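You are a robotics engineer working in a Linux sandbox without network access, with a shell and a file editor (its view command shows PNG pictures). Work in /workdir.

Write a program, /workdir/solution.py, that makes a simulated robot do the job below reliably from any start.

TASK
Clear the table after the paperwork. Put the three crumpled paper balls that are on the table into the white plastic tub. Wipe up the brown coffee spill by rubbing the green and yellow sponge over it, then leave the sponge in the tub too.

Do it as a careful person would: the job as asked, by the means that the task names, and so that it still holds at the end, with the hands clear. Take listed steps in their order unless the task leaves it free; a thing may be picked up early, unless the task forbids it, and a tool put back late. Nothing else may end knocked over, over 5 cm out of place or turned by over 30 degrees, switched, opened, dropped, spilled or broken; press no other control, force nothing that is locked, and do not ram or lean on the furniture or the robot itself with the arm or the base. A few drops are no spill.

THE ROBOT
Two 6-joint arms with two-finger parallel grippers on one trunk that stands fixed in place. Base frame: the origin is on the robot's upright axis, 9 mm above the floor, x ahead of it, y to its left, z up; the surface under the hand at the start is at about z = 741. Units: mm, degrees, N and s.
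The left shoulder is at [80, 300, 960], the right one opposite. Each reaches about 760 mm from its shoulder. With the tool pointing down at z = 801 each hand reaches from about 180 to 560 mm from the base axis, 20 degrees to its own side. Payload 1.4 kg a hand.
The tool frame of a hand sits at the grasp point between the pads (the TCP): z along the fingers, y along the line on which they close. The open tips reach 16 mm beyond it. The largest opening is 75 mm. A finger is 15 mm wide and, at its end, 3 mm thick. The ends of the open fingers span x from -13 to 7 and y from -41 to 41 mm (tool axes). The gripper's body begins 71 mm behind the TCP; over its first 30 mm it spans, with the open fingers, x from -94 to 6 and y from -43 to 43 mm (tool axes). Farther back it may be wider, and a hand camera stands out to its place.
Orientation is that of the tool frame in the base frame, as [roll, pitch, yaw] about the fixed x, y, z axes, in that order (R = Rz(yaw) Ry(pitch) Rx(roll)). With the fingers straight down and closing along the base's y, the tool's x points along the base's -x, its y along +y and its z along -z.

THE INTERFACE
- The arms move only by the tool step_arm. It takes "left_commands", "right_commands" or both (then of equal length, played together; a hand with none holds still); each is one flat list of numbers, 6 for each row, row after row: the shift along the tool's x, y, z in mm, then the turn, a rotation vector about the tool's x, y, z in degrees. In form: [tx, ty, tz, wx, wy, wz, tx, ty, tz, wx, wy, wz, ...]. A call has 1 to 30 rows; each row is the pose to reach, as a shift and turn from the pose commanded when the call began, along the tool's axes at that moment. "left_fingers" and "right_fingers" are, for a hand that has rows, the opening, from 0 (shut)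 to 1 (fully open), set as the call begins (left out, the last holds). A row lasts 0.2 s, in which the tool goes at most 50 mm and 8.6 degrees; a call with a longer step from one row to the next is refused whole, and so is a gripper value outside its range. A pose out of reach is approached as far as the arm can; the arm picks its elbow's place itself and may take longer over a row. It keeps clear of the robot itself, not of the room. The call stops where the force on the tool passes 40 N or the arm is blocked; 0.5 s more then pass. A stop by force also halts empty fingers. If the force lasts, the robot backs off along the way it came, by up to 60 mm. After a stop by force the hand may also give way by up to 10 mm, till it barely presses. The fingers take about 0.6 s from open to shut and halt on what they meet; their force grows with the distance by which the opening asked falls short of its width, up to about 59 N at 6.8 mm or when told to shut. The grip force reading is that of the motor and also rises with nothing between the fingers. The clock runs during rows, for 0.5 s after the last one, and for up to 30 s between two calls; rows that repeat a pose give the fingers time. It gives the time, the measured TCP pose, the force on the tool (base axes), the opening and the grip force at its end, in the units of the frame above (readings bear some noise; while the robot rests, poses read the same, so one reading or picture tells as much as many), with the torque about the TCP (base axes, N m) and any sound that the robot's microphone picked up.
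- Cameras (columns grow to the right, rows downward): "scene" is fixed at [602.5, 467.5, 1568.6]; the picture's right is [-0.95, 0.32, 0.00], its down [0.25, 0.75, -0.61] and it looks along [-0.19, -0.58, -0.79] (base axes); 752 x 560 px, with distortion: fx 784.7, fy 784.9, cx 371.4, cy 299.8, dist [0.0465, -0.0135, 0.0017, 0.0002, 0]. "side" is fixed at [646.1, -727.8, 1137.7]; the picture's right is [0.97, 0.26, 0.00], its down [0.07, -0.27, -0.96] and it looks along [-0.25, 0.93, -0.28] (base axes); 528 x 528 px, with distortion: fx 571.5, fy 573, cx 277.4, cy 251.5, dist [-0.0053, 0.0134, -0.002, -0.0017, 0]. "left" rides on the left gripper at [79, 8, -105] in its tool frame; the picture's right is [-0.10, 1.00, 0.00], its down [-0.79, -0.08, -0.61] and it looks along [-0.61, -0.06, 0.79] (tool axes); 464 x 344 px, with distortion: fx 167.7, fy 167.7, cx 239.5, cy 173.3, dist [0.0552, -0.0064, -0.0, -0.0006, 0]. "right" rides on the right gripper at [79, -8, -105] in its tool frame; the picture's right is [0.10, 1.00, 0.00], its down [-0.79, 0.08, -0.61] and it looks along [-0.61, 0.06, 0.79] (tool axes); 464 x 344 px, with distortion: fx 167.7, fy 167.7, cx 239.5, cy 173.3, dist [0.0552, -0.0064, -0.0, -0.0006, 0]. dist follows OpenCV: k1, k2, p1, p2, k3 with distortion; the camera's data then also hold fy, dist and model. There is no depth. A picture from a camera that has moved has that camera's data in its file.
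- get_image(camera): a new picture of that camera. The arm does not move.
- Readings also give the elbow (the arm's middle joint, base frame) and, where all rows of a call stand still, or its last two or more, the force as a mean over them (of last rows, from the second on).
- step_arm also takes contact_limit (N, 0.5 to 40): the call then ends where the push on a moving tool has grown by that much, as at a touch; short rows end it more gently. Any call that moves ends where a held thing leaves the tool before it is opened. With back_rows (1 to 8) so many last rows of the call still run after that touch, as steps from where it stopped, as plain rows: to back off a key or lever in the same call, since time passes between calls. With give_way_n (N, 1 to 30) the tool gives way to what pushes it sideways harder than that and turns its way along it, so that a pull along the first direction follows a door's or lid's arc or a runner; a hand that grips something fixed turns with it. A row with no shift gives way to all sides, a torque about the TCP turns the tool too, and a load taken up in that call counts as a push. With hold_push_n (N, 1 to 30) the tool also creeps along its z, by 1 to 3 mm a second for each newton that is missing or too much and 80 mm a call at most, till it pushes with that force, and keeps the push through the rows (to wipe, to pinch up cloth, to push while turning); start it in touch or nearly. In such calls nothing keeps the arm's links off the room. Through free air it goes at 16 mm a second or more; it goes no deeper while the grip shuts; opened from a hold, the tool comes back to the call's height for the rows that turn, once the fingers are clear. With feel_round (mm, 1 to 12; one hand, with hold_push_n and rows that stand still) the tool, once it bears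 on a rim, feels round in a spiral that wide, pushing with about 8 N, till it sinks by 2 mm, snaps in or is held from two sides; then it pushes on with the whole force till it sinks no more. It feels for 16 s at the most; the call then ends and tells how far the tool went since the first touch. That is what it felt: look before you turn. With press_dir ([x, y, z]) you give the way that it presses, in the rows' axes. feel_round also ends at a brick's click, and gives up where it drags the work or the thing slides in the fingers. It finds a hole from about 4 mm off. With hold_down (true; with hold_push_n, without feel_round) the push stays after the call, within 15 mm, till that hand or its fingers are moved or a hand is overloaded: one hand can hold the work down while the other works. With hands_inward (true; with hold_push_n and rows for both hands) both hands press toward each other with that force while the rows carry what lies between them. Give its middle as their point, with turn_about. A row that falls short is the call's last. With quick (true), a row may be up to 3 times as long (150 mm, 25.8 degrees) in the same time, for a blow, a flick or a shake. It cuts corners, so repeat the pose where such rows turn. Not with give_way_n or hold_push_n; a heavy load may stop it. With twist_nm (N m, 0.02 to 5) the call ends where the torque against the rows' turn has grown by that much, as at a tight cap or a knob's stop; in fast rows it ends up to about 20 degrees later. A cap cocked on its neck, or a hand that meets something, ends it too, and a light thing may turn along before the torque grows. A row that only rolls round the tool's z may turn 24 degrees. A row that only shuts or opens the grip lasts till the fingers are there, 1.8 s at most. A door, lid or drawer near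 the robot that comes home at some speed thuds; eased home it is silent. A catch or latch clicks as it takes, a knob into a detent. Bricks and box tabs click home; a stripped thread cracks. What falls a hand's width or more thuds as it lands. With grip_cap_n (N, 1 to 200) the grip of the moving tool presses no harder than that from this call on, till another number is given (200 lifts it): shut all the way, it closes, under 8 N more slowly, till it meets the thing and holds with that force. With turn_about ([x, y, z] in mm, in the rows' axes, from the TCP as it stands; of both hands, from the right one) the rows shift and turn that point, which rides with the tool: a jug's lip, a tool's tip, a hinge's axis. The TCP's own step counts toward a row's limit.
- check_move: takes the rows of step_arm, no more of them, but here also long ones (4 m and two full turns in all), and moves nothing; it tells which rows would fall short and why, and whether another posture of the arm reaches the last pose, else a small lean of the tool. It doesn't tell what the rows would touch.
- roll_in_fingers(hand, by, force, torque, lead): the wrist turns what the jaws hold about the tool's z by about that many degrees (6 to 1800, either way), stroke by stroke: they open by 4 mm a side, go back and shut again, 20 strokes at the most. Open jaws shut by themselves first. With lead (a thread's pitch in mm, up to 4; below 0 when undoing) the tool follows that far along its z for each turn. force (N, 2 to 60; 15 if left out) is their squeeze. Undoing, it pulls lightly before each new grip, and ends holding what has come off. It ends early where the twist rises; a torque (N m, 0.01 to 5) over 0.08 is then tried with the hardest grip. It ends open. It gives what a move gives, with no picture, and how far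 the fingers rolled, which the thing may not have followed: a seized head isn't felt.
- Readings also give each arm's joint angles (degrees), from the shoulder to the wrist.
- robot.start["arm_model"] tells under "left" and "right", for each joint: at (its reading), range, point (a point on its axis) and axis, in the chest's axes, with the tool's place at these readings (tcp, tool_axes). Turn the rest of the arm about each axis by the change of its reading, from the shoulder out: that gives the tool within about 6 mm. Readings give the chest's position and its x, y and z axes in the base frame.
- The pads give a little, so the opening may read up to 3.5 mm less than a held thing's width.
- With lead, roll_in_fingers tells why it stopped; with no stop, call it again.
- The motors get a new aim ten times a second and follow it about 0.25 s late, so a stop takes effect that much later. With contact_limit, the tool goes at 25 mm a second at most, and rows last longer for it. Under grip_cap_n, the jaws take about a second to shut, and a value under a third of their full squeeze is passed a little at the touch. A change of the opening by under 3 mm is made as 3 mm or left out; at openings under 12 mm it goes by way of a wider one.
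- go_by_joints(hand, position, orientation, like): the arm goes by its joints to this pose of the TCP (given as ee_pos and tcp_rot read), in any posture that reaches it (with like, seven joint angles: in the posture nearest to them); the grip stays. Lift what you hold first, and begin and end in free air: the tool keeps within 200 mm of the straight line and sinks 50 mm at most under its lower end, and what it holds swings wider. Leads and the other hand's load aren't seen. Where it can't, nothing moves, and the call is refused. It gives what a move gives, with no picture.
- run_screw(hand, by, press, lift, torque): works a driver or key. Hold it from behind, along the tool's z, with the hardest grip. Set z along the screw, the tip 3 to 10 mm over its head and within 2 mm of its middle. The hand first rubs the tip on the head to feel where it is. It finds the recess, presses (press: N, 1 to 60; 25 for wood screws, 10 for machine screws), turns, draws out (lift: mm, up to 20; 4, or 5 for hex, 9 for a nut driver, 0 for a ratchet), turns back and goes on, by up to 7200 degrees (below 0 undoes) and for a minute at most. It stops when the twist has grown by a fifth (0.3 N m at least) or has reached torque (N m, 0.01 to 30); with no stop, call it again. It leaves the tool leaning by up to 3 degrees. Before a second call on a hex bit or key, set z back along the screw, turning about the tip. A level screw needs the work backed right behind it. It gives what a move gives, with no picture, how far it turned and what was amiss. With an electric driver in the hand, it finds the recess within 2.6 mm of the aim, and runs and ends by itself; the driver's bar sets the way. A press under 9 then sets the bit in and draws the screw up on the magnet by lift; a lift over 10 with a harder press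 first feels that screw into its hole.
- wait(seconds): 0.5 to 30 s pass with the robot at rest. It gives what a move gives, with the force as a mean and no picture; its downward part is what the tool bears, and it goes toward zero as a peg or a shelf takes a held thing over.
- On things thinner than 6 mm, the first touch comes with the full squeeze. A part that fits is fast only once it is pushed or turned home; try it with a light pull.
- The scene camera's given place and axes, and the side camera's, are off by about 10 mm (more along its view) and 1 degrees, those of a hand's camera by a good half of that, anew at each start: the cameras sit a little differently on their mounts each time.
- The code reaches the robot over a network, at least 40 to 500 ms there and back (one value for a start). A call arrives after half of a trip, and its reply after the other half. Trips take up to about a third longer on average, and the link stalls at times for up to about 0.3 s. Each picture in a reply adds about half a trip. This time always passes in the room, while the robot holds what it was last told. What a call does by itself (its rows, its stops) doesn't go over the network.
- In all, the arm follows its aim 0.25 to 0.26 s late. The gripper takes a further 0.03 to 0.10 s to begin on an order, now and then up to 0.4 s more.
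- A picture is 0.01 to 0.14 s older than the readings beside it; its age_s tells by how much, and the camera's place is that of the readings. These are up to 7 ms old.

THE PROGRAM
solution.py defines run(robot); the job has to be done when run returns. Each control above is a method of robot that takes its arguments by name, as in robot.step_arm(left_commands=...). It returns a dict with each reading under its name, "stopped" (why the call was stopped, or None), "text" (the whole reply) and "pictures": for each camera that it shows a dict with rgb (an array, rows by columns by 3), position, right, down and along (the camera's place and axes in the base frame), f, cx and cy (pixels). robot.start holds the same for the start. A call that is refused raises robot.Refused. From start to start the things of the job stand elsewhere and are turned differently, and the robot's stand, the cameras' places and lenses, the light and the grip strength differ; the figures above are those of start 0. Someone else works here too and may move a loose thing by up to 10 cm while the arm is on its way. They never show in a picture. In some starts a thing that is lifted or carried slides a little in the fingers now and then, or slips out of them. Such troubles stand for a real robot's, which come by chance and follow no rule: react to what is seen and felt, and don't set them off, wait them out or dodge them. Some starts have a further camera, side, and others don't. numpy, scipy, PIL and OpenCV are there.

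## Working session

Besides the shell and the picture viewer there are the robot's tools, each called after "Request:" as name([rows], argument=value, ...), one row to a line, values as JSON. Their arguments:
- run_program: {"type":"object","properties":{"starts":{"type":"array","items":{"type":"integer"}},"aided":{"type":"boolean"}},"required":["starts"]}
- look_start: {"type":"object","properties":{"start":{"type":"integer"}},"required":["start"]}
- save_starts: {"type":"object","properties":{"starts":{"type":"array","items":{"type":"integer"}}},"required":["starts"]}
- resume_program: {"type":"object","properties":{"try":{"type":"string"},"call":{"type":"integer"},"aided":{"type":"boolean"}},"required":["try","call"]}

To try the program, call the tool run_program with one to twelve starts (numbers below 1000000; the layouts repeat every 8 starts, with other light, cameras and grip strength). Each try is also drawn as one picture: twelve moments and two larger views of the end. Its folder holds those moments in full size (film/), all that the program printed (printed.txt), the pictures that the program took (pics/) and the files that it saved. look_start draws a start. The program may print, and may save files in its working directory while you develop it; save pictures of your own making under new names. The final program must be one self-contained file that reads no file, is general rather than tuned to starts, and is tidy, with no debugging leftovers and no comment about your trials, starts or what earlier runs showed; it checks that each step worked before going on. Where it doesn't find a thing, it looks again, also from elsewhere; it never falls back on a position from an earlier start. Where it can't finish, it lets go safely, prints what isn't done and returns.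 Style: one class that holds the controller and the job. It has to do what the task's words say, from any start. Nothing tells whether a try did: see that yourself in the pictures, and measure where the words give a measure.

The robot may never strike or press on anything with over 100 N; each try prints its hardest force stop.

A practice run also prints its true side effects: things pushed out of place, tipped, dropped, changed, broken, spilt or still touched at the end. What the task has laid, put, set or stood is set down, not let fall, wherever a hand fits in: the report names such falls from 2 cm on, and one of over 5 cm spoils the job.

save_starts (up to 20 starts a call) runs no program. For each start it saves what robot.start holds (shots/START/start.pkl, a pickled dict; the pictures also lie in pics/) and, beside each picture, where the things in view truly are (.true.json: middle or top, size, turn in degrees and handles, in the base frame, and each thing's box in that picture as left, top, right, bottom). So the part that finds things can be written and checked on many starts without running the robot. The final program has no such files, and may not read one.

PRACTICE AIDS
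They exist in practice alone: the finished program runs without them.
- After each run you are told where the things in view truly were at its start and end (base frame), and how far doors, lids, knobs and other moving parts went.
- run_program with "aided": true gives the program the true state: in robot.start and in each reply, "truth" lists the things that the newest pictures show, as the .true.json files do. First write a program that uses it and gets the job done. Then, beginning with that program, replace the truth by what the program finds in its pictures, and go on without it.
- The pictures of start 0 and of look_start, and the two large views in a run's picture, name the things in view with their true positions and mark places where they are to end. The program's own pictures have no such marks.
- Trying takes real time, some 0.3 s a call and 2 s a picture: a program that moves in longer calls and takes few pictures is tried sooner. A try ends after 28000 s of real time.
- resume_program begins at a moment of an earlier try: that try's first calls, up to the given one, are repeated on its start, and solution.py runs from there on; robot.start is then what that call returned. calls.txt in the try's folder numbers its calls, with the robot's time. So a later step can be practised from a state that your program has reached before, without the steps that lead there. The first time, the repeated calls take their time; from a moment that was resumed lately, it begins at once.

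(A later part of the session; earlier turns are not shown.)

```bash
cd /workdir && sed -n 420,900p solution.py
```

```text
    def lock_on_rim(self, view):
        """The rim's edges in a view whose pose is only roughly known, or None."""
        rim = carry(self.tub, RIM)
        outward = np.cross(RIM_RUN @ self.tub[:3, :3].T, UP)
        ray = self.tub[:3, 3] - view.pose[:3, 3]
        across = unit(np.cross(ray, UP))
        slide = np.arange(-66, 67, 6) / length(ray)
        turns = combinations(slide, slide, np.radians(np.arange(-9, 10, 3)))
        turns = Rotation.from_rotvec(turns @ [across, np.cross(unit(ray), across), unit(ray)]).as_matrix()
        poses = frame(view.pose[:3, 3], turns @ view.pose[:3, :3])
        inner, outer = (self.project(view, rim + side * outward, poses) for side in (-6, 8))
        shown = np.minimum(self.sample(view.free, inner), self.sample(view.free, outer)) > 0.99
        contrast = self.sample(view.log[..., 2], inner) - self.sample(view.log[..., 2], outer)
        pose = poses[(np.clip(contrast, -0.3, 0.6) * shown).sum(1).argmax()]
        error = np.zeros(6)
        for reach in (8, 5, 3, 2):
            edges = self.rim_edges(view, self.tub, pose @ nudge(error), reach)
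            error = self.solve(lambda x: self.edge_misses(view, edges, rim, pose @ nudge(x)) / (0.3 * reach),
                               error, np.array([15, 15, 20, 3, 3, 3.0]))
        fitting = (np.abs(self.edge_misses(view, edges, rim, pose @ nudge(error))) < 1.2).sum()
        return edges if fitting > max(0.4 * len(rim), 0.65 * edges.visible.sum()) else None

    def calibrate(self, views):
        """Finds the desk's height and the errors of all cameras and hands from the rim of the tub.

        Returns the names of the cameras whose views agree with the result.
        """
        names = sorted({view.name for view in views})
        spread = [[40, 40, 15, 5]] + [[3, 3, 3, 3, 2, 4] if n in HANDS else [8, 8, 22, 1, 1, 1] for n in names]
        spread = np.concatenate(spread).astype(float)
        rough = self.tub

        def unpack(x):
            return shifted(rough @ frame(np.zeros(3), turn("z", x[3])), x[:3]), dict(zip(names, x[4:].reshape(-1, 6)))

        def misses(x):
            tub, errors = unpack(x)
            return [self.edge_misses(view, edges, carry(tub, RIM), self.camera_pose(view, errors[view.name]))
                    for view, edges in sightings]

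        for view in views:
            self.place_view(view)
        sightings = [(view, edges) for view in views if (edges := self.lock_on_rim(view))]
        if not sightings:
            return set()
        x = np.zeros(len(spread))
        for scale in (20.0, 4.0, 2.0, 2.0):
            x = self.solve(lambda x: np.concatenate(misses(x)) / scale, x, spread)
            self.tub, errors = unpack(x)
            self.error.update(errors)
            for view in views:
                self.place_view(view)
            if scale < 5:
                sightings = [(view, self.rim_edges(view, self.tub, view.pose, 4)) for view in views]
        self.desk = self.tub[2, 3] - TUB_HEIGHT
        agreeing = [view for view, miss in zip(views, misses(x)) if (np.abs(miss) < 1.5).sum() > 0.4 * len(RIM)]
        for name in {view.name for view in agreeing}:
            self.white[name] = np.mean([self.rim_colour(view) for view in agreeing if view.name == name], 0)
        return {view.name for view in agreeing}

    def rim_colour(self, view):
        """Logarithmic colour cast of a view, taken from the white of the tub."""
        pixels = self.project(view, carry(self.tub, np.concatenate([RIM * size for size in (0.96, 0.8, 0.5)])))
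        pixels = pixels[self.sample(view.free, pixels) > 0.99]
        colours = np.stack([self.sample(view.log[..., c], pixels) for c in range(3)], -1)
        colours = colours[colours.max(1) <= max(np.log(245), np.percentile(colours.max(1), 15))]
        return np.median(colours - colours.mean(1, keepdims=True), 0)

    # ------------------------------------------------------------------ finding things

    def colours(self, view):
        """Logarithmic red, green and blue without the camera's colour cast."""
        return np.moveaxis(view.log - self.white[view.name].astype(np.float32), -1, 0)

    def search_tub(self, view, area, yaws, sizes):
        """The likeliest pose of the tub's rim within an area, and how much of its outline shows there."""
        cell = 4.0
        grid = level_grid(area[0] - 160, area[1] + 160, self.desk + TUB_HEIGHT, cell)
        pixels = self.project(view, grid)
        shown = ndimage.binary_erosion(self.sample(view.free, pixels) > 0.99, iterations=2)
        shown &= unit(view.pose[:3, 3] - grid)[..., 2] > 0.25
        slopes = np.stack(np.gradient(blur(self.sample(view.log[..., 2], pixels), 1.0)), -1)
        slopes *= (shown / np.hypot(length(slopes), 0.1))[..., None]
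        middles = grid[40:-40, 40:-40]
        reachable = self.at_hand(middles)
        best = SimpleNamespace(score=-1.0)
        for yaw, size in combinations(yaws, sizes):
            axes, kernel = turn("z", yaw), np.zeros((81, 81, 2), np.float32)
            spots = np.round(size * RIM @ axes.T / cell).astype(int) + 40
            np.add.at(kernel, (spots[:, 0], spots[:, 1]), np.cross(UP, RIM_RUN @ axes.T)[:, :2] / len(RIM))
            score = cv2.matchTemplate(slopes, kernel, cv2.TM_CCORR) * reachable
            peak = np.unravel_index(score.argmax(), score.shape)
            if score[peak] > best.score:
                best = SimpleNamespace(score=score[peak], pose=frame(middles[peak], axes))
        return best

    def spot_tub(self, views):
        """Of what each uncalibrated view takes for the tub, that which the others bear out best."""
        finds = [self.search_tub(view, WORK_AREA, np.arange(0, 180, 3), [0.95, 1, 1.05]) for view in views]
        return max(finds, key=lambda a: a.score + sum(b.score ** 2 for b in finds if apart(a.pose, b.pose) < 80))

    def fit_tub(self, view, rough, least_share):
        """The tub's pose near a rough one, or None unless a calibrated view shows this share of its rim there."""
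        def misses(x):
            return self.edge_misses(view, edges, carry(rough @ nudge(x), RIM), view.pose)

        x = np.zeros(6)
        for reach in (14, 8, 5, 3):
            edges = self.rim_edges(view, rough @ nudge(x), view.pose, reach)
            x = self.solve(lambda x: misses(x) / (0.5 * reach), x, np.array([8, 8, 5, 0.7, 0.7, 2]))
        runs = RIM_RUN[edges.found][np.abs(misses(x)) < 2, :2]
        pinned = np.linalg.eigvalsh(runs.T @ runs)[0] > 6
        if pinned and len(runs) > max(0.8 * edges.visible.sum(), least_share * len(RIM)):
            return rough @ nudge(x * [1, 1, 0, 0, 0, 1])
        return None

    def track_tub(self, views):
        """Updates the tub's pose; of the views that show it well, the first has the last word.

        A leap is taken for someone else's doing, so the place where the tub belongs moves with it.
        """
        before = self.tub
        for view in reversed(views):
            tub = self.fit_tub(view, self.tub, 0.35)
            if tub is None:
                yaws = yaw_of(self.tub) + np.arange(-36, 37, 3)
                tub = self.fit_tub(view, self.search_tub(view, around(self.tub[:3, 3], 130), yaws, [1]).pose, 0.5)
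            self.tub = self.tub if tub is None else tub
        if apart(before, self.tub) > 35:
            self.tub_home = self.tub @ np.linalg.inv(before) @ self.tub_home

    def facing_pixels(self, view, middles, offsets):
        """Pixels of points round each middle, given as offsets in the plane that faces the camera."""
        rays = unit(middles - view.pose[:3, 3])
        across = unit(np.cross(rays, UP))
        down = np.cross(rays, across) * (0.86 + 0.14 * np.abs(rays[:, 2:]))
        return self.project(view, middles[:, None] + offsets @ np.stack([across, down], 1))

    def roundness(self, view, middles, pale, rough, mask):
        """How much of a ball's outline shows round each middle: paler or rougher within than without."""
        spokes = turn("z", np.arange(0, 360, 22.5))[:, :2, 0]
        rings = np.multiply.outer([6, 13, 19, 30, 36], spokes)
        pixels = self.facing_pixels(view, middles, rings.reshape(-1, 2)).reshape(-1, *rings.shape)
        pale, rough, mask = (np.moveaxis(self.sample(image, pixels), 1, 0) for image in (pale, rough, mask))
        shown = mask.min(0) > 0.99
        weights = shown / np.maximum(shown.sum(1, keepdims=True), 0.6 * len(spokes))
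        contrast = np.maximum(((pale[:2].mean(0) - pale[3:].mean(0)) * weights).sum(1, keepdims=True), 0.8)
        paler = ((pale[1:3].min(0) + pale[2]) / 2 - pale[3:].max(0)) / (0.7 * contrast)
        rougher = (rough[1:3].min(0) - rough[3:].mean(0)) / 1.3
        return (np.clip(np.maximum(paler, rougher), -0.5, 1) * weights).sum(1)

    def ball_sightings(self, view, area):
        """Round things that a view shows on the desk, each with the log-odds of its being a paper ball."""
        red, green, blue = self.colours(view)
        tint = np.hypot(blur(blue - red, 0.8), 1.5 * blur(green - (red + blue) / 2, 0.8))
        rough = np.log(blur(np.abs(blue - blur(blue, 1.5)), 1.0) + 0.005)
        mask = self.open_desk(view)
        grid = level_grid(*area, self.desk + BALL.half[2], 4.0)
        pixels = self.project(view, grid)
        tried = (self.sample(mask, pixels) > 0.99) & (self.sample(tint, pixels) < 0.35) & self.at_hand(grid)
        tried &= unit(view.pose[:3, 3] - grid)[..., 2] > 0.2
        if not tried.any():
            return []
        score = np.zeros(tried.shape)
        score[tried] = self.roundness(view, grid[tried], blue - 1.5 * np.clip(tint, 0.08, 0.5), rough, mask)
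        score = blur(score, 0.7)
        offsets = combinations(*[np.arange(-33, 34, 1.5)] * 2)
        radius = length(offsets).reshape(45, 45)
        sightings = []
        for peak in zip(*np.nonzero((score == ndimage.maximum_filter(score, 17)) & (score > 0.3))):
            off_ray = length(np.cross(grid - grid[peak], unit(grid[peak] - view.pose[:3, 3])))
            weights = np.maximum(score - 0.75 * score[peak], 0) * (off_ray < 16)
            middle = np.tensordot(weights, grid) / weights.sum()
            patch = self.facing_pixels(view, middle[None], offsets).reshape(45, 45, 2)
            shade = blur(self.sample(blue, patch), 0.6)
            slope = np.stack(np.gradient(shade), -1) @ [1, 1j]
            edges = slope[radius < 28]
            traits = [score[peak], np.abs((np.abs(edges) * np.exp(4j * np.angle(edges))).sum()) / np.abs(edges).sum(),
                      np.log(np.percentile(np.abs(slope[radius < 14]), 25) + 0.002),
                      np.percentile(self.sample(tint, patch[radius < 20]), 70),
                      min(shade[radius < 14].mean() - np.median(green), 0.6), 1]
            whole = self.sample(mask, patch[radius < 30]).min() > 0.99
            sightings.append(SimpleNamespace(view=view, middle=middle, odds=BALL_TRAIT_WEIGHTS @ traits, whole=whole))
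        return sightings

    def at_hand(self, points):
        """Which points are not far beyond the reach of the arms."""
        return np.min([length(points[..., :2] - self.shoulder[hand][:2]) for hand in HANDS], 0) < 830

    def find_balls(self, views, area):
        """The paper balls that lie on the desk within an area, the surest first.

        Known ones need less proof, and only a view that shows a thing whole can speak against it.
        """
        sightings = [sighting for view in views for sighting in self.ball_sightings(view, area)]
        if not sightings:
            return []
        middles = np.array([s.middle for s in sightings])
        sights = middles - [s.view.pose[:3, 3] for s in sightings]
        rays = unit(sights)
        odds = np.array([s.odds for s in sightings])
        for known in self.lying(BALL):
            odds += min(known.votes, 5) * (length(np.cross(middles - known.pose[:3, 3], rays)) < 25)
        votes = np.clip(odds, [-4 * s.whole for s in sightings], 8) * [self.worth(s.view, s.middle) for s in sightings]
        pulls = (np.eye(3) - rays[:, None] * rays[..., None]) * (130 / length(sights))[:, None, None] ** 4
        balls, left = [], np.ones(len(sightings), bool)
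        for seed in np.argsort(-votes):
            same = left & (length(np.cross(middles - middles[seed], rays)) < 30)
            if left[seed] and votes[same].sum() > 0.6:
                sure = same & (votes > 0)
                shift = np.linalg.solve(pulls[sure].sum(0) + np.diag(UP) / 9,
                                        np.einsum("nij,nj->i", pulls[sure], middles[sure] - middles[seed]))
                balls.append(SimpleNamespace(kind=BALL, pose=frame(middles[seed] + shift), votes=votes[same].sum()))
                left &= ~same
        return sorted(balls, key=lambda ball: -ball.votes)

    def find_sponge(self, views, area):
        """The sponge, from the outline of its green side, or None."""
        images = [np.clip(np.minimum(g - r + 0.05, g - b) / 0.2, 0, 1) for r, g, b in map(self.colours, views)]
        grid = level_grid(area[0] - 80, area[1] + 80, self.desk + 2 * SPONGE.half[2] - 3, 3.0)
        colour, shown = self.overlay(views, images, grid)
        blobs = (blur(colour, 6) - blur(colour, 16)) * self.at_hand(grid)
        peaks = (blobs == ndimage.maximum_filter(blobs, 25)) & (blobs > 0.15)
        best = (0.55, None)
        for middle in grid[peaks]:
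            near = shown & (length(grid - middle) < 110)
            points, evidence = grid[near], colour[near]

            def outside(x):
                return outside_box((points - middle - [x[0], x[1], 0]) @ turn("z", x[2]), SPONGE.half, SPONGE.corner)

            def misfit(x):
                return (evidence - 0.5) @ np.tanh(outside(x) / 3)

            x = min(combinations([-15, 0, 15], [-15, 0, 15], range(0, 180, 15)), key=misfit)
            x = optimize.minimize(misfit, x, method="BFGS", options={"gtol": 0.1}).x
            inner, outer = outside(x) < -3, np.abs(outside(x) - 16) < 8
            score = evidence[inner].sum() / max(inner.sum(), 300) - 2 * evidence[outer].sum() / max(outer.sum(), 1)
            if score > best[0]:
                pose = frame(np.r_[middle[:2] + x[:2], self.desk + SPONGE.half[2]], turn("z", x[2]))
                best = (score, SimpleNamespace(kind=SPONGE, pose=pose))
        return best[1]

    def close_look(self, view, thing):
        """The pose in which a view from close by shows a thing, or None; for a ball it tells nothing along its ray."""
        middle = thing.pose[:3, 3]
        if thing.kind is SPONGE:
            sponge = self.find_sponge([view], around(middle, 40))
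            twist = sponge and (yaw_of(sponge.pose) - yaw_of(thing.pose) + 90) % 180 - 90
            return sponge and frame(sponge.pose[:3, 3], turn("z", yaw_of(thing.pose) + twist))
        sightings = self.ball_sightings(view, around(middle, 70))
        rays = [unit(sighting.middle - view.pose[:3, 3]) for sighting in sightings if sighting.odds > -3]
        offsets = [np.cross(ray, np.cross(ray, middle - view.pose[:3, 3])) for ray in rays]
        return shifted(thing.pose, min(offsets, key=length) * [1, 1, 0.6]) if offsets else None

    def sponge_in_tub(self, view):
        """Whether a view shows the sponge's green or yellow inside the tub."""
        red, green, blue = self.colours(view)
        coloured = (green - (red + blue) / 2 > 0.15) * self.open_tub(view)
        grid = level_grid(*around(self.tub[:3, 3], 200), self.desk + 45, 3.0)
        return self.sample(coloured, self.project(view, grid)).sum() * 9 > 1500

    def balls_in_tub(self, view):
        """How many balls a view shows in the tub, which is smooth where they are crumpled."""
        grid = level_grid(*around(self.tub[:3, 3], 150), self.desk + TUB_FLOOR + BALL.half[2], 2.0)
        pixels = self.project(view, grid)
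        shade = np.sqrt(view.picture["rgb"].mean(-1) + 6)
        rough = self.sample(blur(np.abs(blur(shade, 0.7) - blur(shade, 1.5)), 1.0), pixels)
        shown = self.sample(cv2.erode(self.open_tub(view), None, iterations=3), pixels) > 0.99
        shown &= outside_box(within(self.tub, grid), TUB_HALF, TUB_CORNER) < -10
        if not shown.any():
            return 0
        crumpled = blur(shown & (rough > 0.012 + 2 * np.percentile(rough[shown], 30)), 3) > 0.5
        crumpled = ndimage.binary_opening(ndimage.binary_fill_holes(crumpled), iterations=8)
        return round(4 * unit(view.pose[:3, 3] - grid[crumpled])[:, 2].sum() / BALL_PATCH)

    def coffee_colour(self, view):
        """How much each pixel has the colour of coffee, from 0 to 1."""
        red, green, blue = self.colours(view)
        return np.clip(np.minimum((red - green - 0.2) / 0.35, (green - blue - 0.15) / 0.3), 0, 1)

    def find_spill(self, views):
        """The points of the desk that the clearest coffee-coloured patch covers."""
        grid = level_grid(*WORK_AREA, self.desk, 3.0)
        colour, _ = self.overlay(views, map(self.coffee_colour, views), grid)
        blobs = (blur(colour, 5) - blur(colour, 20)) * self.at_hand(grid)
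        peak = np.unravel_index(blobs.argmax(), blobs.shape)
        patches, _ = ndimage.label(blur(colour, 1) > 0.5 * blur(colour, 5)[peak])
        return grid[(patches == patches[peak]) & (patches > 0) & (blobs[peak] > 0.25)]

    def coffee_left(self, views):
        """The points at and near the spill that are browner and darker than the wood round them, or do not show."""
        stains = []
        for view in views:
            red, green, _ = self.colours(view)
            size = int(45 * view.picture["f"] / length(view.pose[:3, 3] - self.spill.mean(0)))
            browner, darker = (image - blur(ndimage.grey_opening(blur(image, 2), size), 2)
                               for image in (blur(red - green, 0.8), -green))
            streak = np.clip(np.minimum((browner - 0.05) / 0.16, (darker - 0.05) / 0.25), 0, 1)
            stains.append(np.maximum(streak, self.coffee_colour(view)))
        grid = level_grid(*around(self.spill.mean(0), 150), self.desk, 3.0)
        stain, shown = self.overlay(views, stains, grid)
        off_spill = length(grid[..., None, :] - self.spill[::3]).min(-1)
        return grid[np.where(shown, (blur(stain, 0.7) > 0.25) & (off_spill < 25), off_spill < 3)]

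    def map_clutter(self, views):
        """Maps the distance from whatever is neither bare wood nor a thing of the job."""
        grid = level_grid(*WORK_AREA, self.desk + 10, CLUTTER_CELL)
        images = [(blur(r - b, 1.5) > 0.17) * 1.0 for r, _, b in map(self.colours, views)]
        wood, _ = self.overlay(views, images, grid)
        known = (self.gap_to_things(grid) < 14) | (outside_box(within(self.tub, grid), TUB_HALF, TUB_CORNER) < 20)
        clutter = ndimage.binary_opening((blur(wood, 1) < 0.4) & ~known)
        self.clutter = CLUTTER_CELL * (ndimage.distance_transform_edt(~clutter)
                                       - ndimage.distance_transform_edt(clutter))

    # ------------------------------------------------------------------ planning

    @staticmethod
    def hand_points(opening):
        """Points that cover the outside of a hand, in tool axes."""
        finger, body = (np.r_[edges, trace(edges, 16.0)[0]] for edges in (FINGER_EDGES, BODY_EDGES))
        half = np.r_[finger + [0, opening / 2, 0], body]
        return np.r_[half, half * [1, -1, 1]]

    @staticmethod
    def load_points(load):
        """Points that cover the lower outside of a held thing, in tool axes."""
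        if load.kind is BALL:
            return load.grip[:3, 3] + BALL.half[2] * unit(combinations(*[[-1, 0, 1]] * 3))
        return carry(load.grip, box_outline(SPONGE.half[:2], SPONGE.corner, 12.0)[0] - SPONGE.half[2] * UP)

    def gap_to_furniture(self, points):
        """Distance from the walls of the tub and from the robot's own base plate."""
        local = within(self.tub, points)
        beside, above = outside_box(local, TUB_HALF, TUB_CORNER), local[..., 2]
        wall = outside_block(np.maximum(beside, 0.14 * np.minimum(above, 0) - 8 - beside), above)
        middle, half = BASE_PLATE.mean(0), np.ptp(BASE_PLATE, axis=0) / 2
        return np.minimum(wall, outside_block(outside_box(points - middle, half, 0), points[..., 2] - BASE_PLATE[1, 2]))

    def gap_to_things(self, points, but=None):
        """Distance from the balls and the sponge; those in the tub may be nudged a little."""
        placed = [(thing.kind, thing.pose, 0) for thing in self.loose if thing is not but]
        placed += [(thing.kind, self.tub @ thing.pose, 10) for thing in self.stowed]
        gap = np.full(points.shape[:-1], 1e3)
        for kind, pose, play in placed:
            local = within(pose, points)
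            beside = outside_box(local, kind.half, kind.corner)
            gap = np.minimum(gap, outside_block(beside + play, local[..., 2] - kind.half[2]))
        return gap

    def gap_to_clutter(self, points):
        cells = np.moveaxis((points[..., :2] - WORK_AREA[0]) / CLUTTER_CELL, -1, 0)
        beside = ndimage.map_coordinates(self.clutter, cells, order=0, mode="nearest")
        return outside_block(beside, points[..., 2] - self.desk - CLUTTER_HEIGHT)

    def room_on_desk(self, spots):
        """How far spots on the desk are from everything but the tub."""
        return np.min([self.gap_to_clutter(spots), self.gap_to_things(spots), spots[:, 0] - BASE_PLATE[1, 0] - 50,
                       length(spots[:, None] - self.spill[::5]).min(1, initial=1e3)], 0)

    def risk(self, points, but=None):
        """A cost for each set of points that grows as it nears anything."""
        furniture = self.gap_to_furniture(points).min(-1)
        return (shortfall(furniture, 24, 10) + shortfall(furniture, 8, 3)
                + shortfall(points[..., 2].min(-1) - self.desk, 7, 3)
                + shortfall(self.gap_to_things(points, but).min(-1), 12, 7)
                + shortfall(np.maximum(self.gap_to_clutter(points).min(-1), -8), 18, 9))

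    @staticmethod
    def way_in(poses):
        """The poses through which the tool comes down to these: the last stretch is square to the closing line."""
        closing = poses[..., :3, 1]
        near = shifted(poses, STANDOFF * unit(UP - closing[..., 2:] * closing))
        return shifted(near, (HOVER - STANDOFF) * UP), near, poses

    def strain(self, hand, poses):
        """A cost for each pose that grows toward the limits of the arm, and is infinite beyond them."""
        postures = self.posture_for(hand, poses)
        room = np.minimum(postures - POSTURE_MIN, POSTURE_MAX - postures)
        cost = shortfall(room, [5, 5, 25, 8, 45, 90], [5, 5, 14, 6, 40, 90]).sum(-1)
        return np.where(room.min(-1) < 0, np.inf, cost)

    def best_visit(self, hand, poses, costs, opening, but=None):
        """The pose to come down to that has the least cost, strain and risk."""
        poses = poses.reshape(-1, 4, 4)
        costs = costs.ravel() + np.max([self.strain(hand, stage) for stage in self.way_in(poses)[::2]], 0)
        points = self.hand_points(opening)
        order = np.argsort(costs)
        best = SimpleNamespace(hand=hand, pose=None, cost=np.inf)
        for batch in np.split(order, range(200, len(order), 200)):
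            if costs[batch[0]] >= min(best.cost, HOPELESS):
                break
            _, near, goal = self.way_in(poses[batch])
            totals = costs[batch] + self.risk(np.concatenate([carry(near, points), carry(goal, points)], 1), but)
            if totals.min() < best.cost:
                best = SimpleNamespace(hand=hand, pose=goal[totals.argmin()], cost=totals.min())
        return best

    @staticmethod
    def attitudes(headings, tilts, leans):
        """Tool axes, and their costs, for fingers that tilt forward and a closing line that leans off the level."""
        heading, tilt, lean = combinations(headings, tilts, leans).T
        axes = turn("z", heading) @ turn("x", lean) @ turn("y", -tilt) @ FINGERS_DOWN
        return axes, (tilt / 45) ** 2 + (lean / 22) ** 2

    @staticmethod
    def as_load(hand, tool, thing):
        """A thing as it is held once the fingers have centred it and squared it between them."""
        grip = np.linalg.inv(tool) @ thing.pose
        pitch = np.degrees(np.arctan2(grip[0, 2], grip[2, 2]))
        return SimpleNamespace(kind=thing.kind, hand=hand, grip=frame(grip[:3, 3] * [1, 0, 1], turn("y", pitch)))

    def plan_grasp(self, hand, thing, purpose):
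        """The best grasp of a thing, counting the cost of what it is to be held for.

        Tilted fingers reach past the middle of a ball, which would else be squeezed away from them.
        """
        middle = thing.pose[:3, 3]
        if thing.kind is BALL:
            headings = self.azimuth(hand, middle) + np.arange(-110, 111, 10)
            families = [self.attitudes(headings, np.r_[-20:50:5, 50:71:2], range(-32, 33, 8))]
            rise, beyond = combinations([3, 8, 13, 18, 23], [12, 8, 4, 0]).T[..., None]
            extra = ((rise - 3) / 7) ** 2 + ((beyond - 12) / 3) ** 2
        else:
            headings = yaw_of(thing.pose) + np.array([0, 180])
            families = [self.attitudes(headings, [tilt], range(-15, 16, 5)) for tilt in range(-40, 51, 10)]
            families = [(axes, costs + (axes[:, 2, 1] / 0.15) ** 2) for axes, costs in families]
            rise, beyond = combinations([10, 13, 16], [14, 2, -10]).T[..., None]
            extra = ((rise - 10) / 3) ** 2 + ((beyond - 2) / 9) ** 2
        plans = []
        for axes, costs in families:
            rising = unit(UP - axes[:, 2:, 1] * axes[:, :, 1])
            places = middle + rise[..., None] * rising + beyond[..., None] * axes[:, :, 2] * [1, 1, 0]
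            plan = self.best_visit(hand, frame(places, axes), costs + extra, FULL_OPENING, thing)
            plan.total = plan.cost
            if plan.cost < HOPELESS:
                plan.total += purpose(self.as_load(hand, plan.pose, thing))
            plans.append(plan)
        return min(plans, key=lambda plan: (plan.cost >= HOPELESS, plan.total))

    def plan_setting_down(self, load, spots, costs):
        """The best pose from which a held thing rests on one of these spots."""
        headings = self.azimuth(load.hand, spots.mean(0)) + np.arange(-105, 106, 15)
        axes, awkward = self.attitudes(headings, range(-40, 61, 5), [-20, 0, 20] if load.kind is BALL else [-8, 0, 8])
        if load.kind is SPONGE:
            slant = np.degrees(np.arccos(np.clip((axes @ load.grip[:3, 2])[:, 2], -1, 1)))
            axes, awkward = axes[slant < 22], (slant[slant < 22] / 10) ** 2
        shape = (self.load_points(load) - load.grip[:3, 3]) @ np.swapaxes(axes, 1, 2)
        middles = spots[:, None] + (1 - shape[..., 2].min(1))[:, None] * UP
        points = middles[:, :, None] + shape if load.kind is SPONGE else middles[:, :1, None] + shape[0]
        crowding = (shortfall(self.gap_to_furniture(points).min(-1), 12, 7)
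                    + shortfall(self.gap_to_things(points).min(-1), 8 if load.kind is BALL else 20, 8))
        poses = frame(middles - axes @ load.grip[:3, 3], axes)
        return self.best_visit(load.hand, poses, costs[:, None] + awkward + crowding, load.kind.release)

    def plan_stowing(self, load):
        """Where to set a thing down in the tub; the balls are packed into the near end to leave room for the sponge."""
        spots = combinations(np.arange(-88, 89, 11), np.arange(-30, 31, 15), [TUB_FLOOR - TUB_HEIGHT])
        costs = np.zeros(len(spots))
        if load.kind is BALL:
            near_end = np.sign(within(self.tub, self.nearest_shoulder(self.tub[:3, 3]))[0])
            berth = [38 * near_end, 30] if self.stowed else [82 * near_end, 0]
            costs = np.hypot(spots[:, 0] - berth[0], np.abs(spots[:, 1]) - berth[1]) / 9
        return self.plan_setting_down(load, carry(self.tub, spots), np.minimum(costs, 5) - 1)

    def hands_by_nearness(self, point):
        return sorted(HANDS, key=lambda hand: length(self.shoulder[hand] - point))

    def nearest_shoulder(self, point):
        return self.shoulder[self.hands_by_nearness(point)[0]]

    def plan_relay(self, load, target):
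        """Where to set a thing down on the desk so that the hand nearest to a target can take it well."""
        taker = self.nearest_shoulder(target)
        spots = level_grid(*WORK_AREA, self.desk, 20.0).reshape(-1, 3)
        room = np.minimum(self.room_on_desk(spots), outside_box(within(self.tub, spots), TUB_HALF, TUB_CORNER) - 20)
        costs = (shortfall(room, 80, 20) + shortfall(-length((spots - taker)[:, :2]), -350, 110)
                 + shortfall(-length((spots - self.shoulder[load.hand])[:, :2]), -400, 100))
        best = np.argsort(costs)[:40]
        return self.plan_setting_down(load, spots[best], costs[best])
```

```bash
cd /workdir && sed -n 900,1379p solution.py
```

```text
    def plan_tub_shift(self, things):
        """A free place in which the tub hinders the grasping of these things much less, or None."""
        def cost(place):
            self.tub = place
            grasps = [[self.plan_grasp(hand, thing, lambda load: 0).cost for hand in HANDS] for thing in things]
            self.tub = here
            return np.min(grasps, 1, initial=2 * HOPELESS).sum() + apart(place, here) / 40 + 4 * (place is not here)

        def room(place):
            return self.room_on_desk(carry(place, RIM * [0.88, 0.84, 0] - TUB_HEIGHT * UP)).min()

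        here = self.tub
        places = [shifted(here, way * turn("z", yaw)[:, 0]) for way, yaw in combinations([45, 80], range(0, 360, 30))]
        best = min([here] + [place for place in places if room(place) > -12], key=cost)
        return None if best is here else best

    def plan_tub_grip(self, place):
        """The best hand, and its pose in the tub's axes, for sliding the tub to a place."""
        grips = np.concatenate([frame([x, y, -6], self.attitudes([yaw, yaw + 180], range(0, 41, 10), [0])[0])
                                for x, y, yaw in TUB_WALLS])
        body = self.hand_points(FULL_OPENING)
        stages = [stage for tub in (self.tub, place) for stage in self.way_in(tub @ grips)[::2]]
        risks = sum(self.risk(carry(stage, body[body[:, 2] < -45])) for stage in stages)
        costs = np.array([risks + sum(self.strain(hand, stage) for stage in stages) for hand in HANDS])
        hand, grip = np.unravel_index(costs.argmin(), costs.shape)
        return SimpleNamespace(hand=HANDS[hand], grip=grips[grip], cost=costs.min())

    def plan_wiping(self, load, stain):
        """Poses that rub the flat of the held sponge to and fro over a stain, in overlapping lanes."""
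        points = np.r_[self.hand_points(SPONGE.half[1] * 2), self.load_points(load) + 8 * load.grip[:3, 2]]
        best = SimpleNamespace(cost=np.inf)
        for tightness, yaw in combinations([0, 0.4, 0.7, 1], range(0, 360, 10)):
            if best.cost < 4 * tightness:
                break
            local = stain @ turn("z", yaw)
            middle = (local.min(0) + local.max(0)) / 2 + SPONGE.half[2] * UP
            margins = AMPLE_WIPE + tightness * (TIGHT_WIPE - AMPLE_WIPE)
            span, stroke = np.maximum(np.ptp(local[:, :2], axis=0) / 2 + margins, [5, 20])
            corners = combinations(np.linspace(-span, span, int(2 * span / 35) + 2), [-stroke, stroke, -stroke], [0])
            poses = frame((middle + corners) @ turn("z", -yaw), turn("z", yaw)) @ np.linalg.inv(load.grip)
            costs = self.strain(load.hand, shifted(poses, -15 * UP)) + self.risk(carry(poses, points)) + 4 * tightness
            if costs.max() < best.cost:
                best = SimpleNamespace(cost=costs.max(), poses=poses)
        return best

    def viewpoint(self, hand, point, aside=0.0):
        """The posture in which the hand points steeply at a point, or beside it, from well above everything."""
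        axes, slant = self.attitudes([self.azimuth(hand, point)], np.arange(-20, 60, 4), [0])
        heights = np.arange(185.0, 350.0, 40.0)[:, None]
        spot = np.r_[point[:2], self.desk] + aside * axes[0, :, 1]
        poses = frame(spot + heights[..., None] * axes[:, :, 2] / axes[:, 2:, 2], axes)
        costs = 6 * slant + heights / 100 + self.strain(hand, poses)
        return self.posture_for(hand, poses.reshape(-1, 4, 4)[costs.argmin()])

    def stowing_cost(self, load):
        return min(self.plan_stowing(load).cost, REGRASP)

    def wiping_cost(self, load):
        return min(self.plan_wiping(load, self.spill).cost, REGRASP) + 0.3 * self.stowing_cost(load)

    # ------------------------------------------------------------------ moving

    def aimed_posture(self, hand):
        return self.posture_of(hand, self.aim[hand])

    def chain(self, hand, postures, steps):
        """Finely spaced postures from the commanded one through these."""
        corners = np.r_[[self.aimed_posture(hand)], np.clip(postures, POSTURE_MIN, POSTURE_MAX)]
        return np.concatenate(np.linspace(corners[:-1], corners[1:], steps, axis=1))

    def follow(self, hand, postures, speed, **options):
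        """Leads an arm through postures, easing in and out; tells whether it went all the way."""
        path = self.pose_of(hand, self.chain(hand, postures, 500))
        steps = step_between(path[:-1], path[1:])
        effort = np.cumsum(np.maximum(length(steps[:, :3]) / (0.2 * speed), length(steps[:, 3:]) / 7.5))
        share = np.linspace(0, 1, int(1.5 * effort[-1]) + 3)[1:]
        rows = path[1:][np.searchsorted(effort, effort[-1] * share * share * (3 - 2 * share))]
        for part in np.split(rows, range(30, len(rows), 30)):
            commands = step_between(self.aim[hand], part).ravel().tolist()
            self.reading = self.robot.step_arm(**{hand + "_commands": commands}, **options)
            self.aim[hand] = part[-1]
            if self.reading["stopped"] or "out of reach" in self.reading["text"]:
                self.aim[hand] = path[length(step_between(self.read_pose(hand), path) * [1, 1, 1, 4, 4, 4]).argmin()]
            if self.reading["stopped"]:
                return False
        return True

    def glide(self, hand, goal, speed=SLOW, **options):
        """Moves the tool straight to a pose, allowing for how far it trails its command."""
        target, read, aim = self.corrected(hand, goal, -self.error[hand]), self.read_pose(hand), self.aim[hand]
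        trail = np.clip(aim[:3, 3] - read[:3, 3], -15, 15)
        line = aim @ nudge(np.linspace(0, step_between(aim, shifted(target, trail)), 7)[1:])
        return self.follow(hand, self.posture_of(hand, line), speed, **options)

    def rise(self, hand):
        """Lifts the tool straight up, clear of everything on the desk, as far as the arm allows."""
        tool = self.tool(hand)
        stages = shifted(tool, np.arange(10, self.desk + 30 + HOVER - tool[2, 3], 10)[:, None] * UP)
        if len(stages) > 1:
            self.follow(hand, self.posture_for(hand, stages), 1.5 * SLOW)

    def travel(self, hand, posture):
        """Takes an arm to a posture over the things on the desk, by the shortest way that is clear."""
        start = self.aimed_posture(hand)
        points = self.hand_points(self.opening(hand))
        if self.held and self.held.hand == hand:
            points = np.r_[points, self.load_points(self.held)]
        ends = np.array([start, posture])
        high = ends * [1, 0, 0, 0, 1, 1] + LOOKOUT

        def cost(lift):
            swept = carry(self.true_pose(hand, self.chain(hand, way(lift), 25)), points)
            gaps = np.minimum(self.gap_to_furniture(swept), swept[..., 2] - self.desk - 70).min(1)
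            return lift + shortfall(gaps.min(), min(gaps[0], gaps[-1], 30), 8)

        def way(lift):
            return np.r_[ends + lift * (high - ends), [posture]]

        arrived = self.follow(hand, way(min((0, 0.15, 0.3, 0.6, 1), key=cost)), 0.8 * FAST if self.held else FAST)
        self.bound_trail(hand, -12, 12)
        return arrived

    def bound_trail(self, hand, least, most):
        """Corrects the reckoned command after stops and pressing: in free air it lies this near to the tool."""
        trail = (self.aim[hand] - self.read_pose(hand))[:3, 3]
        self.aim[hand] = shifted(self.aim[hand], np.clip(trail, least, most) - trail)

    def park(self, hand, **options):
        """Folds an arm out to its side, out of the way of the other and of the cameras."""
        parked = FOLDED + [105 * np.sign(self.shoulder[hand][1]), 0, 0, 0, 0, 0]
        if np.abs(self.aimed_posture(hand) - parked).max() > 3:
            self.rise(hand)
            self.follow(hand, [LOOKOUT + [self.aimed_posture(hand)[0], 0, 10, 0, 0, 0], parked], FAST, **options)

    def set_fingers(self, hand, opening, squeeze=200.0):
        self.reading = self.robot.step_arm(**{hand + "_commands": [0.0] * 6 * (4 if opening else 8),
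                                              hand + "_fingers": opening / FULL_OPENING}, grip_cap_n=squeeze)

    # ------------------------------------------------------------------ surveying

    def look_from(self, hand, postures):
        """Views from a hand's camera in these postures, all high above the desk; the arm ends parked."""
        views = []
        for posture in postures:
            self.follow(hand, [posture], FAST)
            views += self.look(hand)
        self.park(hand)
        return views

    def look_all_round(self, offset):
        """Views of the whole desk from all cameras."""
        for hand in HANDS:
            self.park(hand)
        views = self.look(*self.fixed_cameras)
        for hand, side in zip(HANDS, (1, -1)):
            views += self.look_from(hand, [OVERVIEW + [side * (offset + way), 0, 0, 0, 0, 0] for way in (35, 0, -40)])
        return views

    def look_at(self, hand, point):
        """Views of a point from a hand above it and from the main fixed camera; keeps track of the tub."""
        self.park(HANDS[hand == HANDS[0]])
        self.travel(hand, self.viewpoint(hand, point))
        views = self.look(hand, *self.fixed_cameras[:1])
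        self.track_tub(views)
        return views

    def get_bearings(self):
        """Finds the tub, calibrates the cameras and the hands on it, and takes stock of the desk."""
        for hand in HANDS:
            self.park(hand, **{hand + "_fingers": 1})
        for offset in (None, 0, 18, -18):
            self.desk, self.error = DESK_HEIGHT_GUESS, {name: np.zeros(6) for name in self.error}
            views = self.look(*self.fixed_cameras) if offset is None else self.look_all_round(offset)
            spotted = self.spot_tub(views)
            if offset is None and spotted.score < 0.75:
                continue
            self.tub = spotted.pose
            for hand in HANDS:
                azimuth = np.clip(self.azimuth(hand, self.tub[:3, 3]), -60, 60)
                views += self.look_from(hand, SURVEY + [azimuth, 0, 0, 0, 0, 0])
                self.calibrate_mount(hand, [view for view in views if view.name == hand])
            agreeing = self.calibrate(views)
            if len(agreeing) > 1 and abs(self.desk - DESK_HEIGHT_GUESS) < 35:
                self.tub_home = self.tub
                self.fixed_cameras = [name for name in self.fixed_cameras if name in agreeing]
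                self.take_stock([view for view in views if view.name in agreeing or view.name in HANDS])
                return
        raise RuntimeError("the tub was not found")

    def take_stock(self, views):
        """Notes what lies on the desk."""
        self.loose = [thing for kind in (BALL, SPONGE) for thing in self.find(kind, views, WORK_AREA)]
        if not len(self.spill):
            self.spill = self.find_spill(views)
        self.map_clutter(views)

    def search_again(self):
        """Takes stock anew, each time from somewhat different places."""
        self.searches, self.dropped = self.searches + 1, False
        views = self.look_all_round(12 * (self.searches % 3 - 1))
        self.track_tub(views)
        self.take_stock(views)

    def find(self, kind, views, area):
        """The surest things of a kind within an area, as many as there can still be."""
        things = self.find_balls(views, area) if kind is BALL else [self.find_sponge(views, area)]
        return [thing for thing in things if thing][:max(kind.count - self.number_stowed(kind), 1)]

    def number_stowed(self, kind):
        return sum(thing.kind is kind for thing in self.stowed)

    def lying(self, kind):
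        return [thing for thing in self.loose if thing.kind is kind]

    def refind(self, thing, views):
        """Looks for a thing round where it lay; returns it as it lies now, or None."""
        others = [other for other in self.loose if other is not thing]
        found = [new for new in self.find(thing.kind, views, around(thing.pose[:3, 3], 140))
                 if all(apart(new.pose, other.pose) > 35 for other in others)]
        self.loose = others + found[:1]
        return found[0] if found else None

    # ------------------------------------------------------------------ handling

    def grips(self, hand):
        return HELD_WIDTHS[0] < self.opening(hand) < HELD_WIDTHS[1]

    def holding(self):
        """Whether the thing that was taken is still between the fingers; if it is gone, they open."""
        if self.held and not self.grips(self.held.hand):
            hand, self.held, self.dropped = self.held.hand, None, True
            self.rise(hand)
            self.set_fingers(hand, FULL_OPENING)
        return bool(self.held)

    def failures(self, hand, thing):
        """How often a hand has failed to take a thing from where it lies."""
        return sum(tried == hand and apart(pose, thing.pose) < 40 for tried, pose in self.failed_grasps)

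    def choose(self, kind, purpose):
        """The hand and the thing of this kind that make the best grasp, with its cost."""
        def cost(hand, thing):
            return min(self.plan_grasp(hand, thing, purpose).total, 2 * HOPELESS) + 4 * self.failures(hand, thing) ** 2

        choices = [SimpleNamespace(hand=hand, thing=thing, cost=cost(hand, thing))
                   for thing in self.lying(kind) for hand in self.hands_by_nearness(thing.pose[:3, 3])]
        return min(choices, key=lambda choice: choice.cost)

    def fetch(self, kind, purpose):
        """Has the handiest thing of this kind in a hand, unless this try fails."""
        if self.holding() and self.held.kind is kind:
            return True
        self.let_go()
        if self.dropped or not self.lying(kind):
            self.search_again()
        if not self.lying(kind):
            return False
        choice = self.choose(kind, purpose)
        if choice.cost > AWKWARD and (place := self.plan_tub_shift(self.lying(kind))) is not None:
            self.slide_tub(place)
            choice = self.choose(kind, purpose)
        if not self.pick_up(choice.hand, choice.thing, purpose):
            self.failed_grasps.append((choice.hand, choice.thing.pose))
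        return bool(self.held)

    def approach(self, hand, thing, purpose):
        """Brings the open hand to just above a thing; returns the pose in which to grasp it, or None."""
        plan = self.plan_grasp(hand, thing, purpose)
        if plan.cost >= HOPELESS:
            return None
        hover, near, goal = self.way_in(plan.pose)
        return goal if self.travel(hand, self.posture_for(hand, hover)) and self.glide(hand, near) else None

    def pick_up(self, hand, thing, purpose):
        """Takes a thing from the desk, looking from above and then from close by; tells whether it is held."""
        expected = thing.pose
        for second_try in (False, True):
            thing = self.refind(thing, self.look_at(hand, expected[:3, 3]))
            if not thing or apart(thing.pose, expected) > 45 or (goal := self.approach(hand, thing, purpose)) is None:
                break
            seen = self.close_look(*self.look(hand), thing)
            if seen is not None and length(step_between(thing.pose, seen)) < (30 if second_try else 18):
                goal, thing.pose = seen @ np.linalg.inv(thing.pose) @ goal, seen
            elif not second_try:
                self.rise(hand)
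                continue
            if np.isinf(self.strain(hand, goal)):
                self.rise(hand)
                goal = self.approach(hand, thing, purpose)
            if goal is not None:
                self.grasp(hand, thing, shifted(goal, -min(4 * self.failures(hand, thing), 8) * UP))
            break
        self.rise(hand)
        return self.holding()

    def grasp(self, hand, thing, goal):
        """Comes down round a thing in short stages, each of which corrects the last, and shuts the fingers."""
        rising = unit((self.way_in(goal)[1] - goal)[:3, 3])
        stages = [shifted(goal, height * rising) for height in (48, 40, 12, 0)]
        if all(self.glide(hand, stage) and self.tool(hand)[2, 3] < stage[2, 3] + 20 for stage in stages):
            self.set_fingers(hand, 0, thing.kind.squeeze)
            if self.grips(hand):
                self.held = self.as_load(hand, self.tool(hand), thing)
                self.loose = [other for other in self.loose if other is not thing]
            else:
                self.set_fingers(hand, FULL_OPENING)
        self.glide(hand, shifted(goal, STANDOFF * rising))

    def set_down(self, goal, slack):
        """Lowers the held thing from above a pose and lets go if it gets that near; returns it as it lies, or None."""
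        load, thing = self.held, None
        near = self.way_in(goal)[1]
        arrived = self.glide(load.hand, near) and self.glide(load.hand, goal)
        if self.holding() and arrived and self.tool(load.hand)[2, 3] < goal[2, 3] + slack:
            pose = self.tool(load.hand) @ load.grip
            thing = SimpleNamespace(kind=load.kind, pose=frame(pose[:3, 3], turn("z", yaw_of(pose))), votes=5)
            self.set_fingers(load.hand, load.kind.release)
            self.held = None
            self.glide(load.hand, near)
        self.rise(load.hand)
        if thing:
            self.set_fingers(load.hand, FULL_OPENING)
        return thing

    def hover_over(self, goal):
        """Carries the held thing to above a pose; tells whether it got there."""
        arrived = self.travel(self.held.hand, self.posture_for(self.held.hand, self.way_in(goal)[0]))
        return self.holding() and arrived

    def relay(self, target):
        """Sets the held thing down on the desk where it can be taken better for a target."""
        plan = self.plan_relay(self.held, target)
        if plan.cost < HOPELESS and self.hover_over(plan.pose) and (thing := self.set_down(plan.pose, 20)):
            self.loose.append(thing)

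    def let_go(self):
        """Sets down whatever is held: on a free spot, or else on what lies right below it."""
        if self.holding():
            self.relay(self.shoulder[self.held.hand])
        if self.holding():
            hand, self.held, self.dropped = self.held.hand, None, True
            tool = self.tool(hand)
            self.glide(hand, shifted(tool, (self.desk + 25 - tool[2, 3]) * UP), contact_limit=5)
            self.set_fingers(hand, FULL_OPENING)
            self.rise(hand)

    def slide_tub(self, place):
        """Takes the tub by its rim, slides it over the desk to a place and looks where it has got to."""
        plan = self.plan_tub_grip(place)
        if plan.cost >= HOPELESS:
            return
        hand, home = plan.hand, self.tub_home
        self.look_at(hand, self.tub[:3, 3])
        hover, near, goal = self.way_in(self.tub @ plan.grip)
        if self.tub_home is home and self.travel(hand, self.posture_for(hand, hover)):
            if self.glide(hand, near) and self.glide(hand, goal):
                self.set_fingers(hand, 0, TUB_SQUEEZE)
                self.glide(hand, place @ plan.grip, SLOW / 2)
                self.set_fingers(hand, FULL_OPENING)
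                self.tub = place
            self.rise(hand)
            self.look_at(hand, self.tub[:3, 3])
            self.tub_home = home

    # ------------------------------------------------------------------ the job

    def put_in_tub(self):
        """Sets the held thing down in the tub, making sure from above that the tub is still there."""
        hand = self.held.hand
        self.look_at(hand, self.tub[:3, 3])
        for _ in range(3):
            plan = self.holding() and self.plan_stowing(self.held)
            if not plan or plan.cost >= HOPELESS or not self.hover_over(plan.pose):
                return
            before = self.tub
            self.track_tub(self.look(hand, *self.fixed_cameras[:1]))
            goal = self.tub @ np.linalg.inv(before) @ plan.pose
            if length(step_between(plan.pose, goal)) < 12:
                if thing := self.set_down(goal, 45):
                    thing.pose = np.linalg.inv(self.tub) @ thing.pose
                    self.stowed.append(thing)
                return

    def count_in_tub(self, kind):
        """Looks from above how many things of a kind are in the tub."""
        middle = self.tub[:3, 3]
        view = self.look_at(self.hands_by_nearness(middle)[0], middle)[0]
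        return self.balls_in_tub(view) if kind is BALL else int(self.sponge_in_tub(view))

    def stow(self, kind):
        """Puts all things of a kind into the tub; tells whether they are there and none is left on the desk."""
        relayed, recounts = False, 0
        for _ in range(5 * kind.count + 5):
            if self.fetch(kind, self.stowing_cost):
                relayed = self.plan_stowing(self.held).cost > (HOPELESS if relayed else REGRASP)
                if relayed:
                    self.relay(self.tub[:3, 3])
                else:
                    self.put_in_tub()
            if not (self.holding() or self.dropped or self.lying(kind)):
                counts = self.count_in_tub(kind), self.number_stowed(kind)
                if (max(counts) if recounts else min(counts)) >= kind.count:
                    return True
                recounts += 1
                if recounts > 3:
                    break
        return False

    def rub(self, poses):
        """Presses the held sponge lightly on the desk and leads it through poses."""
        hand = self.held.hand
        if self.hover_over(poses[0]) and self.glide(hand, shifted(poses[0], 25 * UP)) and self.glide(hand, poses[0]):
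            lift = self.corrected(hand, self.aim[hand], self.error[hand])[2, 3] - poses[0, 2, 3]
            path = np.concatenate(np.linspace(poses[:-1], poses[1:], 6, axis=1))
            press = {"hold_push_n": WIPE_PUSH, "press_dir": (-self.aim[hand][2, :3]).tolist()}
            self.reading = self.robot.step_arm(**{hand + "_commands": [0.0] * 6 * 6}, **press)
            self.follow(hand, self.posture_for(hand, shifted(path, lift * UP)), SLOW, **press)
            self.follow(hand, [self.posture_of(hand, shifted(self.aim[hand], 80 * UP))], SLOW)
            self.bound_trail(hand, [-6, -6, 5], [6, 6, 5])
        self.rise(hand)

    def inspect_spill(self, hand):
        """The coffee that still shows from either side of the spill."""
        views = []
        for aside in (-170, 170):
            self.holding()
            self.travel(hand, self.viewpoint(hand, self.spill.mean(0), aside))
            views += self.look(hand)
        return self.coffee_left(views)

    def wipe(self):
        """Rubs the sponge over the spill until no coffee shows; tells whether that came about."""
        for _ in range(2):
            if not len(self.spill):
                self.search_again()
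        stain, relayed = self.spill, False
        for _ in range(9 if len(stain) else 0):
            if not self.fetch(SPONGE, self.wiping_cost):
                continue
            hand, plan = self.held.hand, self.plan_wiping(self.held, stain)
            relayed = plan.cost > (HOPELESS if relayed else REGRASP)
            if relayed:
                self.relay(self.spill.mean(0))
                continue
            self.rub(plan.poses)
            stain = self.inspect_spill(hand)
            if len(stain) < 4:
                return True
        return False

    def put_tub_back(self):
        """Slides the tub back if the robot has moved it; tells whether it is in its place."""
        for _ in range(3):
            if apart(self.tub, self.tub_home) > 25:
                self.let_go()
                self.slide_tub(self.tub_home)
        return apart(self.tub, self.tub_home) <= 25

    def run(self):
        to_do = {"the three paper balls in the tub": lambda: self.stow(BALL),
                 "the coffee wiped up": self.wipe,
                 "the sponge in the tub": lambda: self.stow(SPONGE),
                 "the tub in its place": self.put_tub_back}
        try:
            self.get_bearings()
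            for outcome, step in list(to_do.items()):
                if step():
                    del to_do[outcome]
        except (RuntimeError, self.robot.Refused) as trouble:
            print("Stopped:", trouble)
        with suppress(self.robot.Refused):
            self.let_go()
            for hand in HANDS:
                self.park(hand)
        print("Not done: " + "; ".join(to_do) if to_do else "The desk is cleared.")


def run(robot):
    DeskClearer(robot).run()
```

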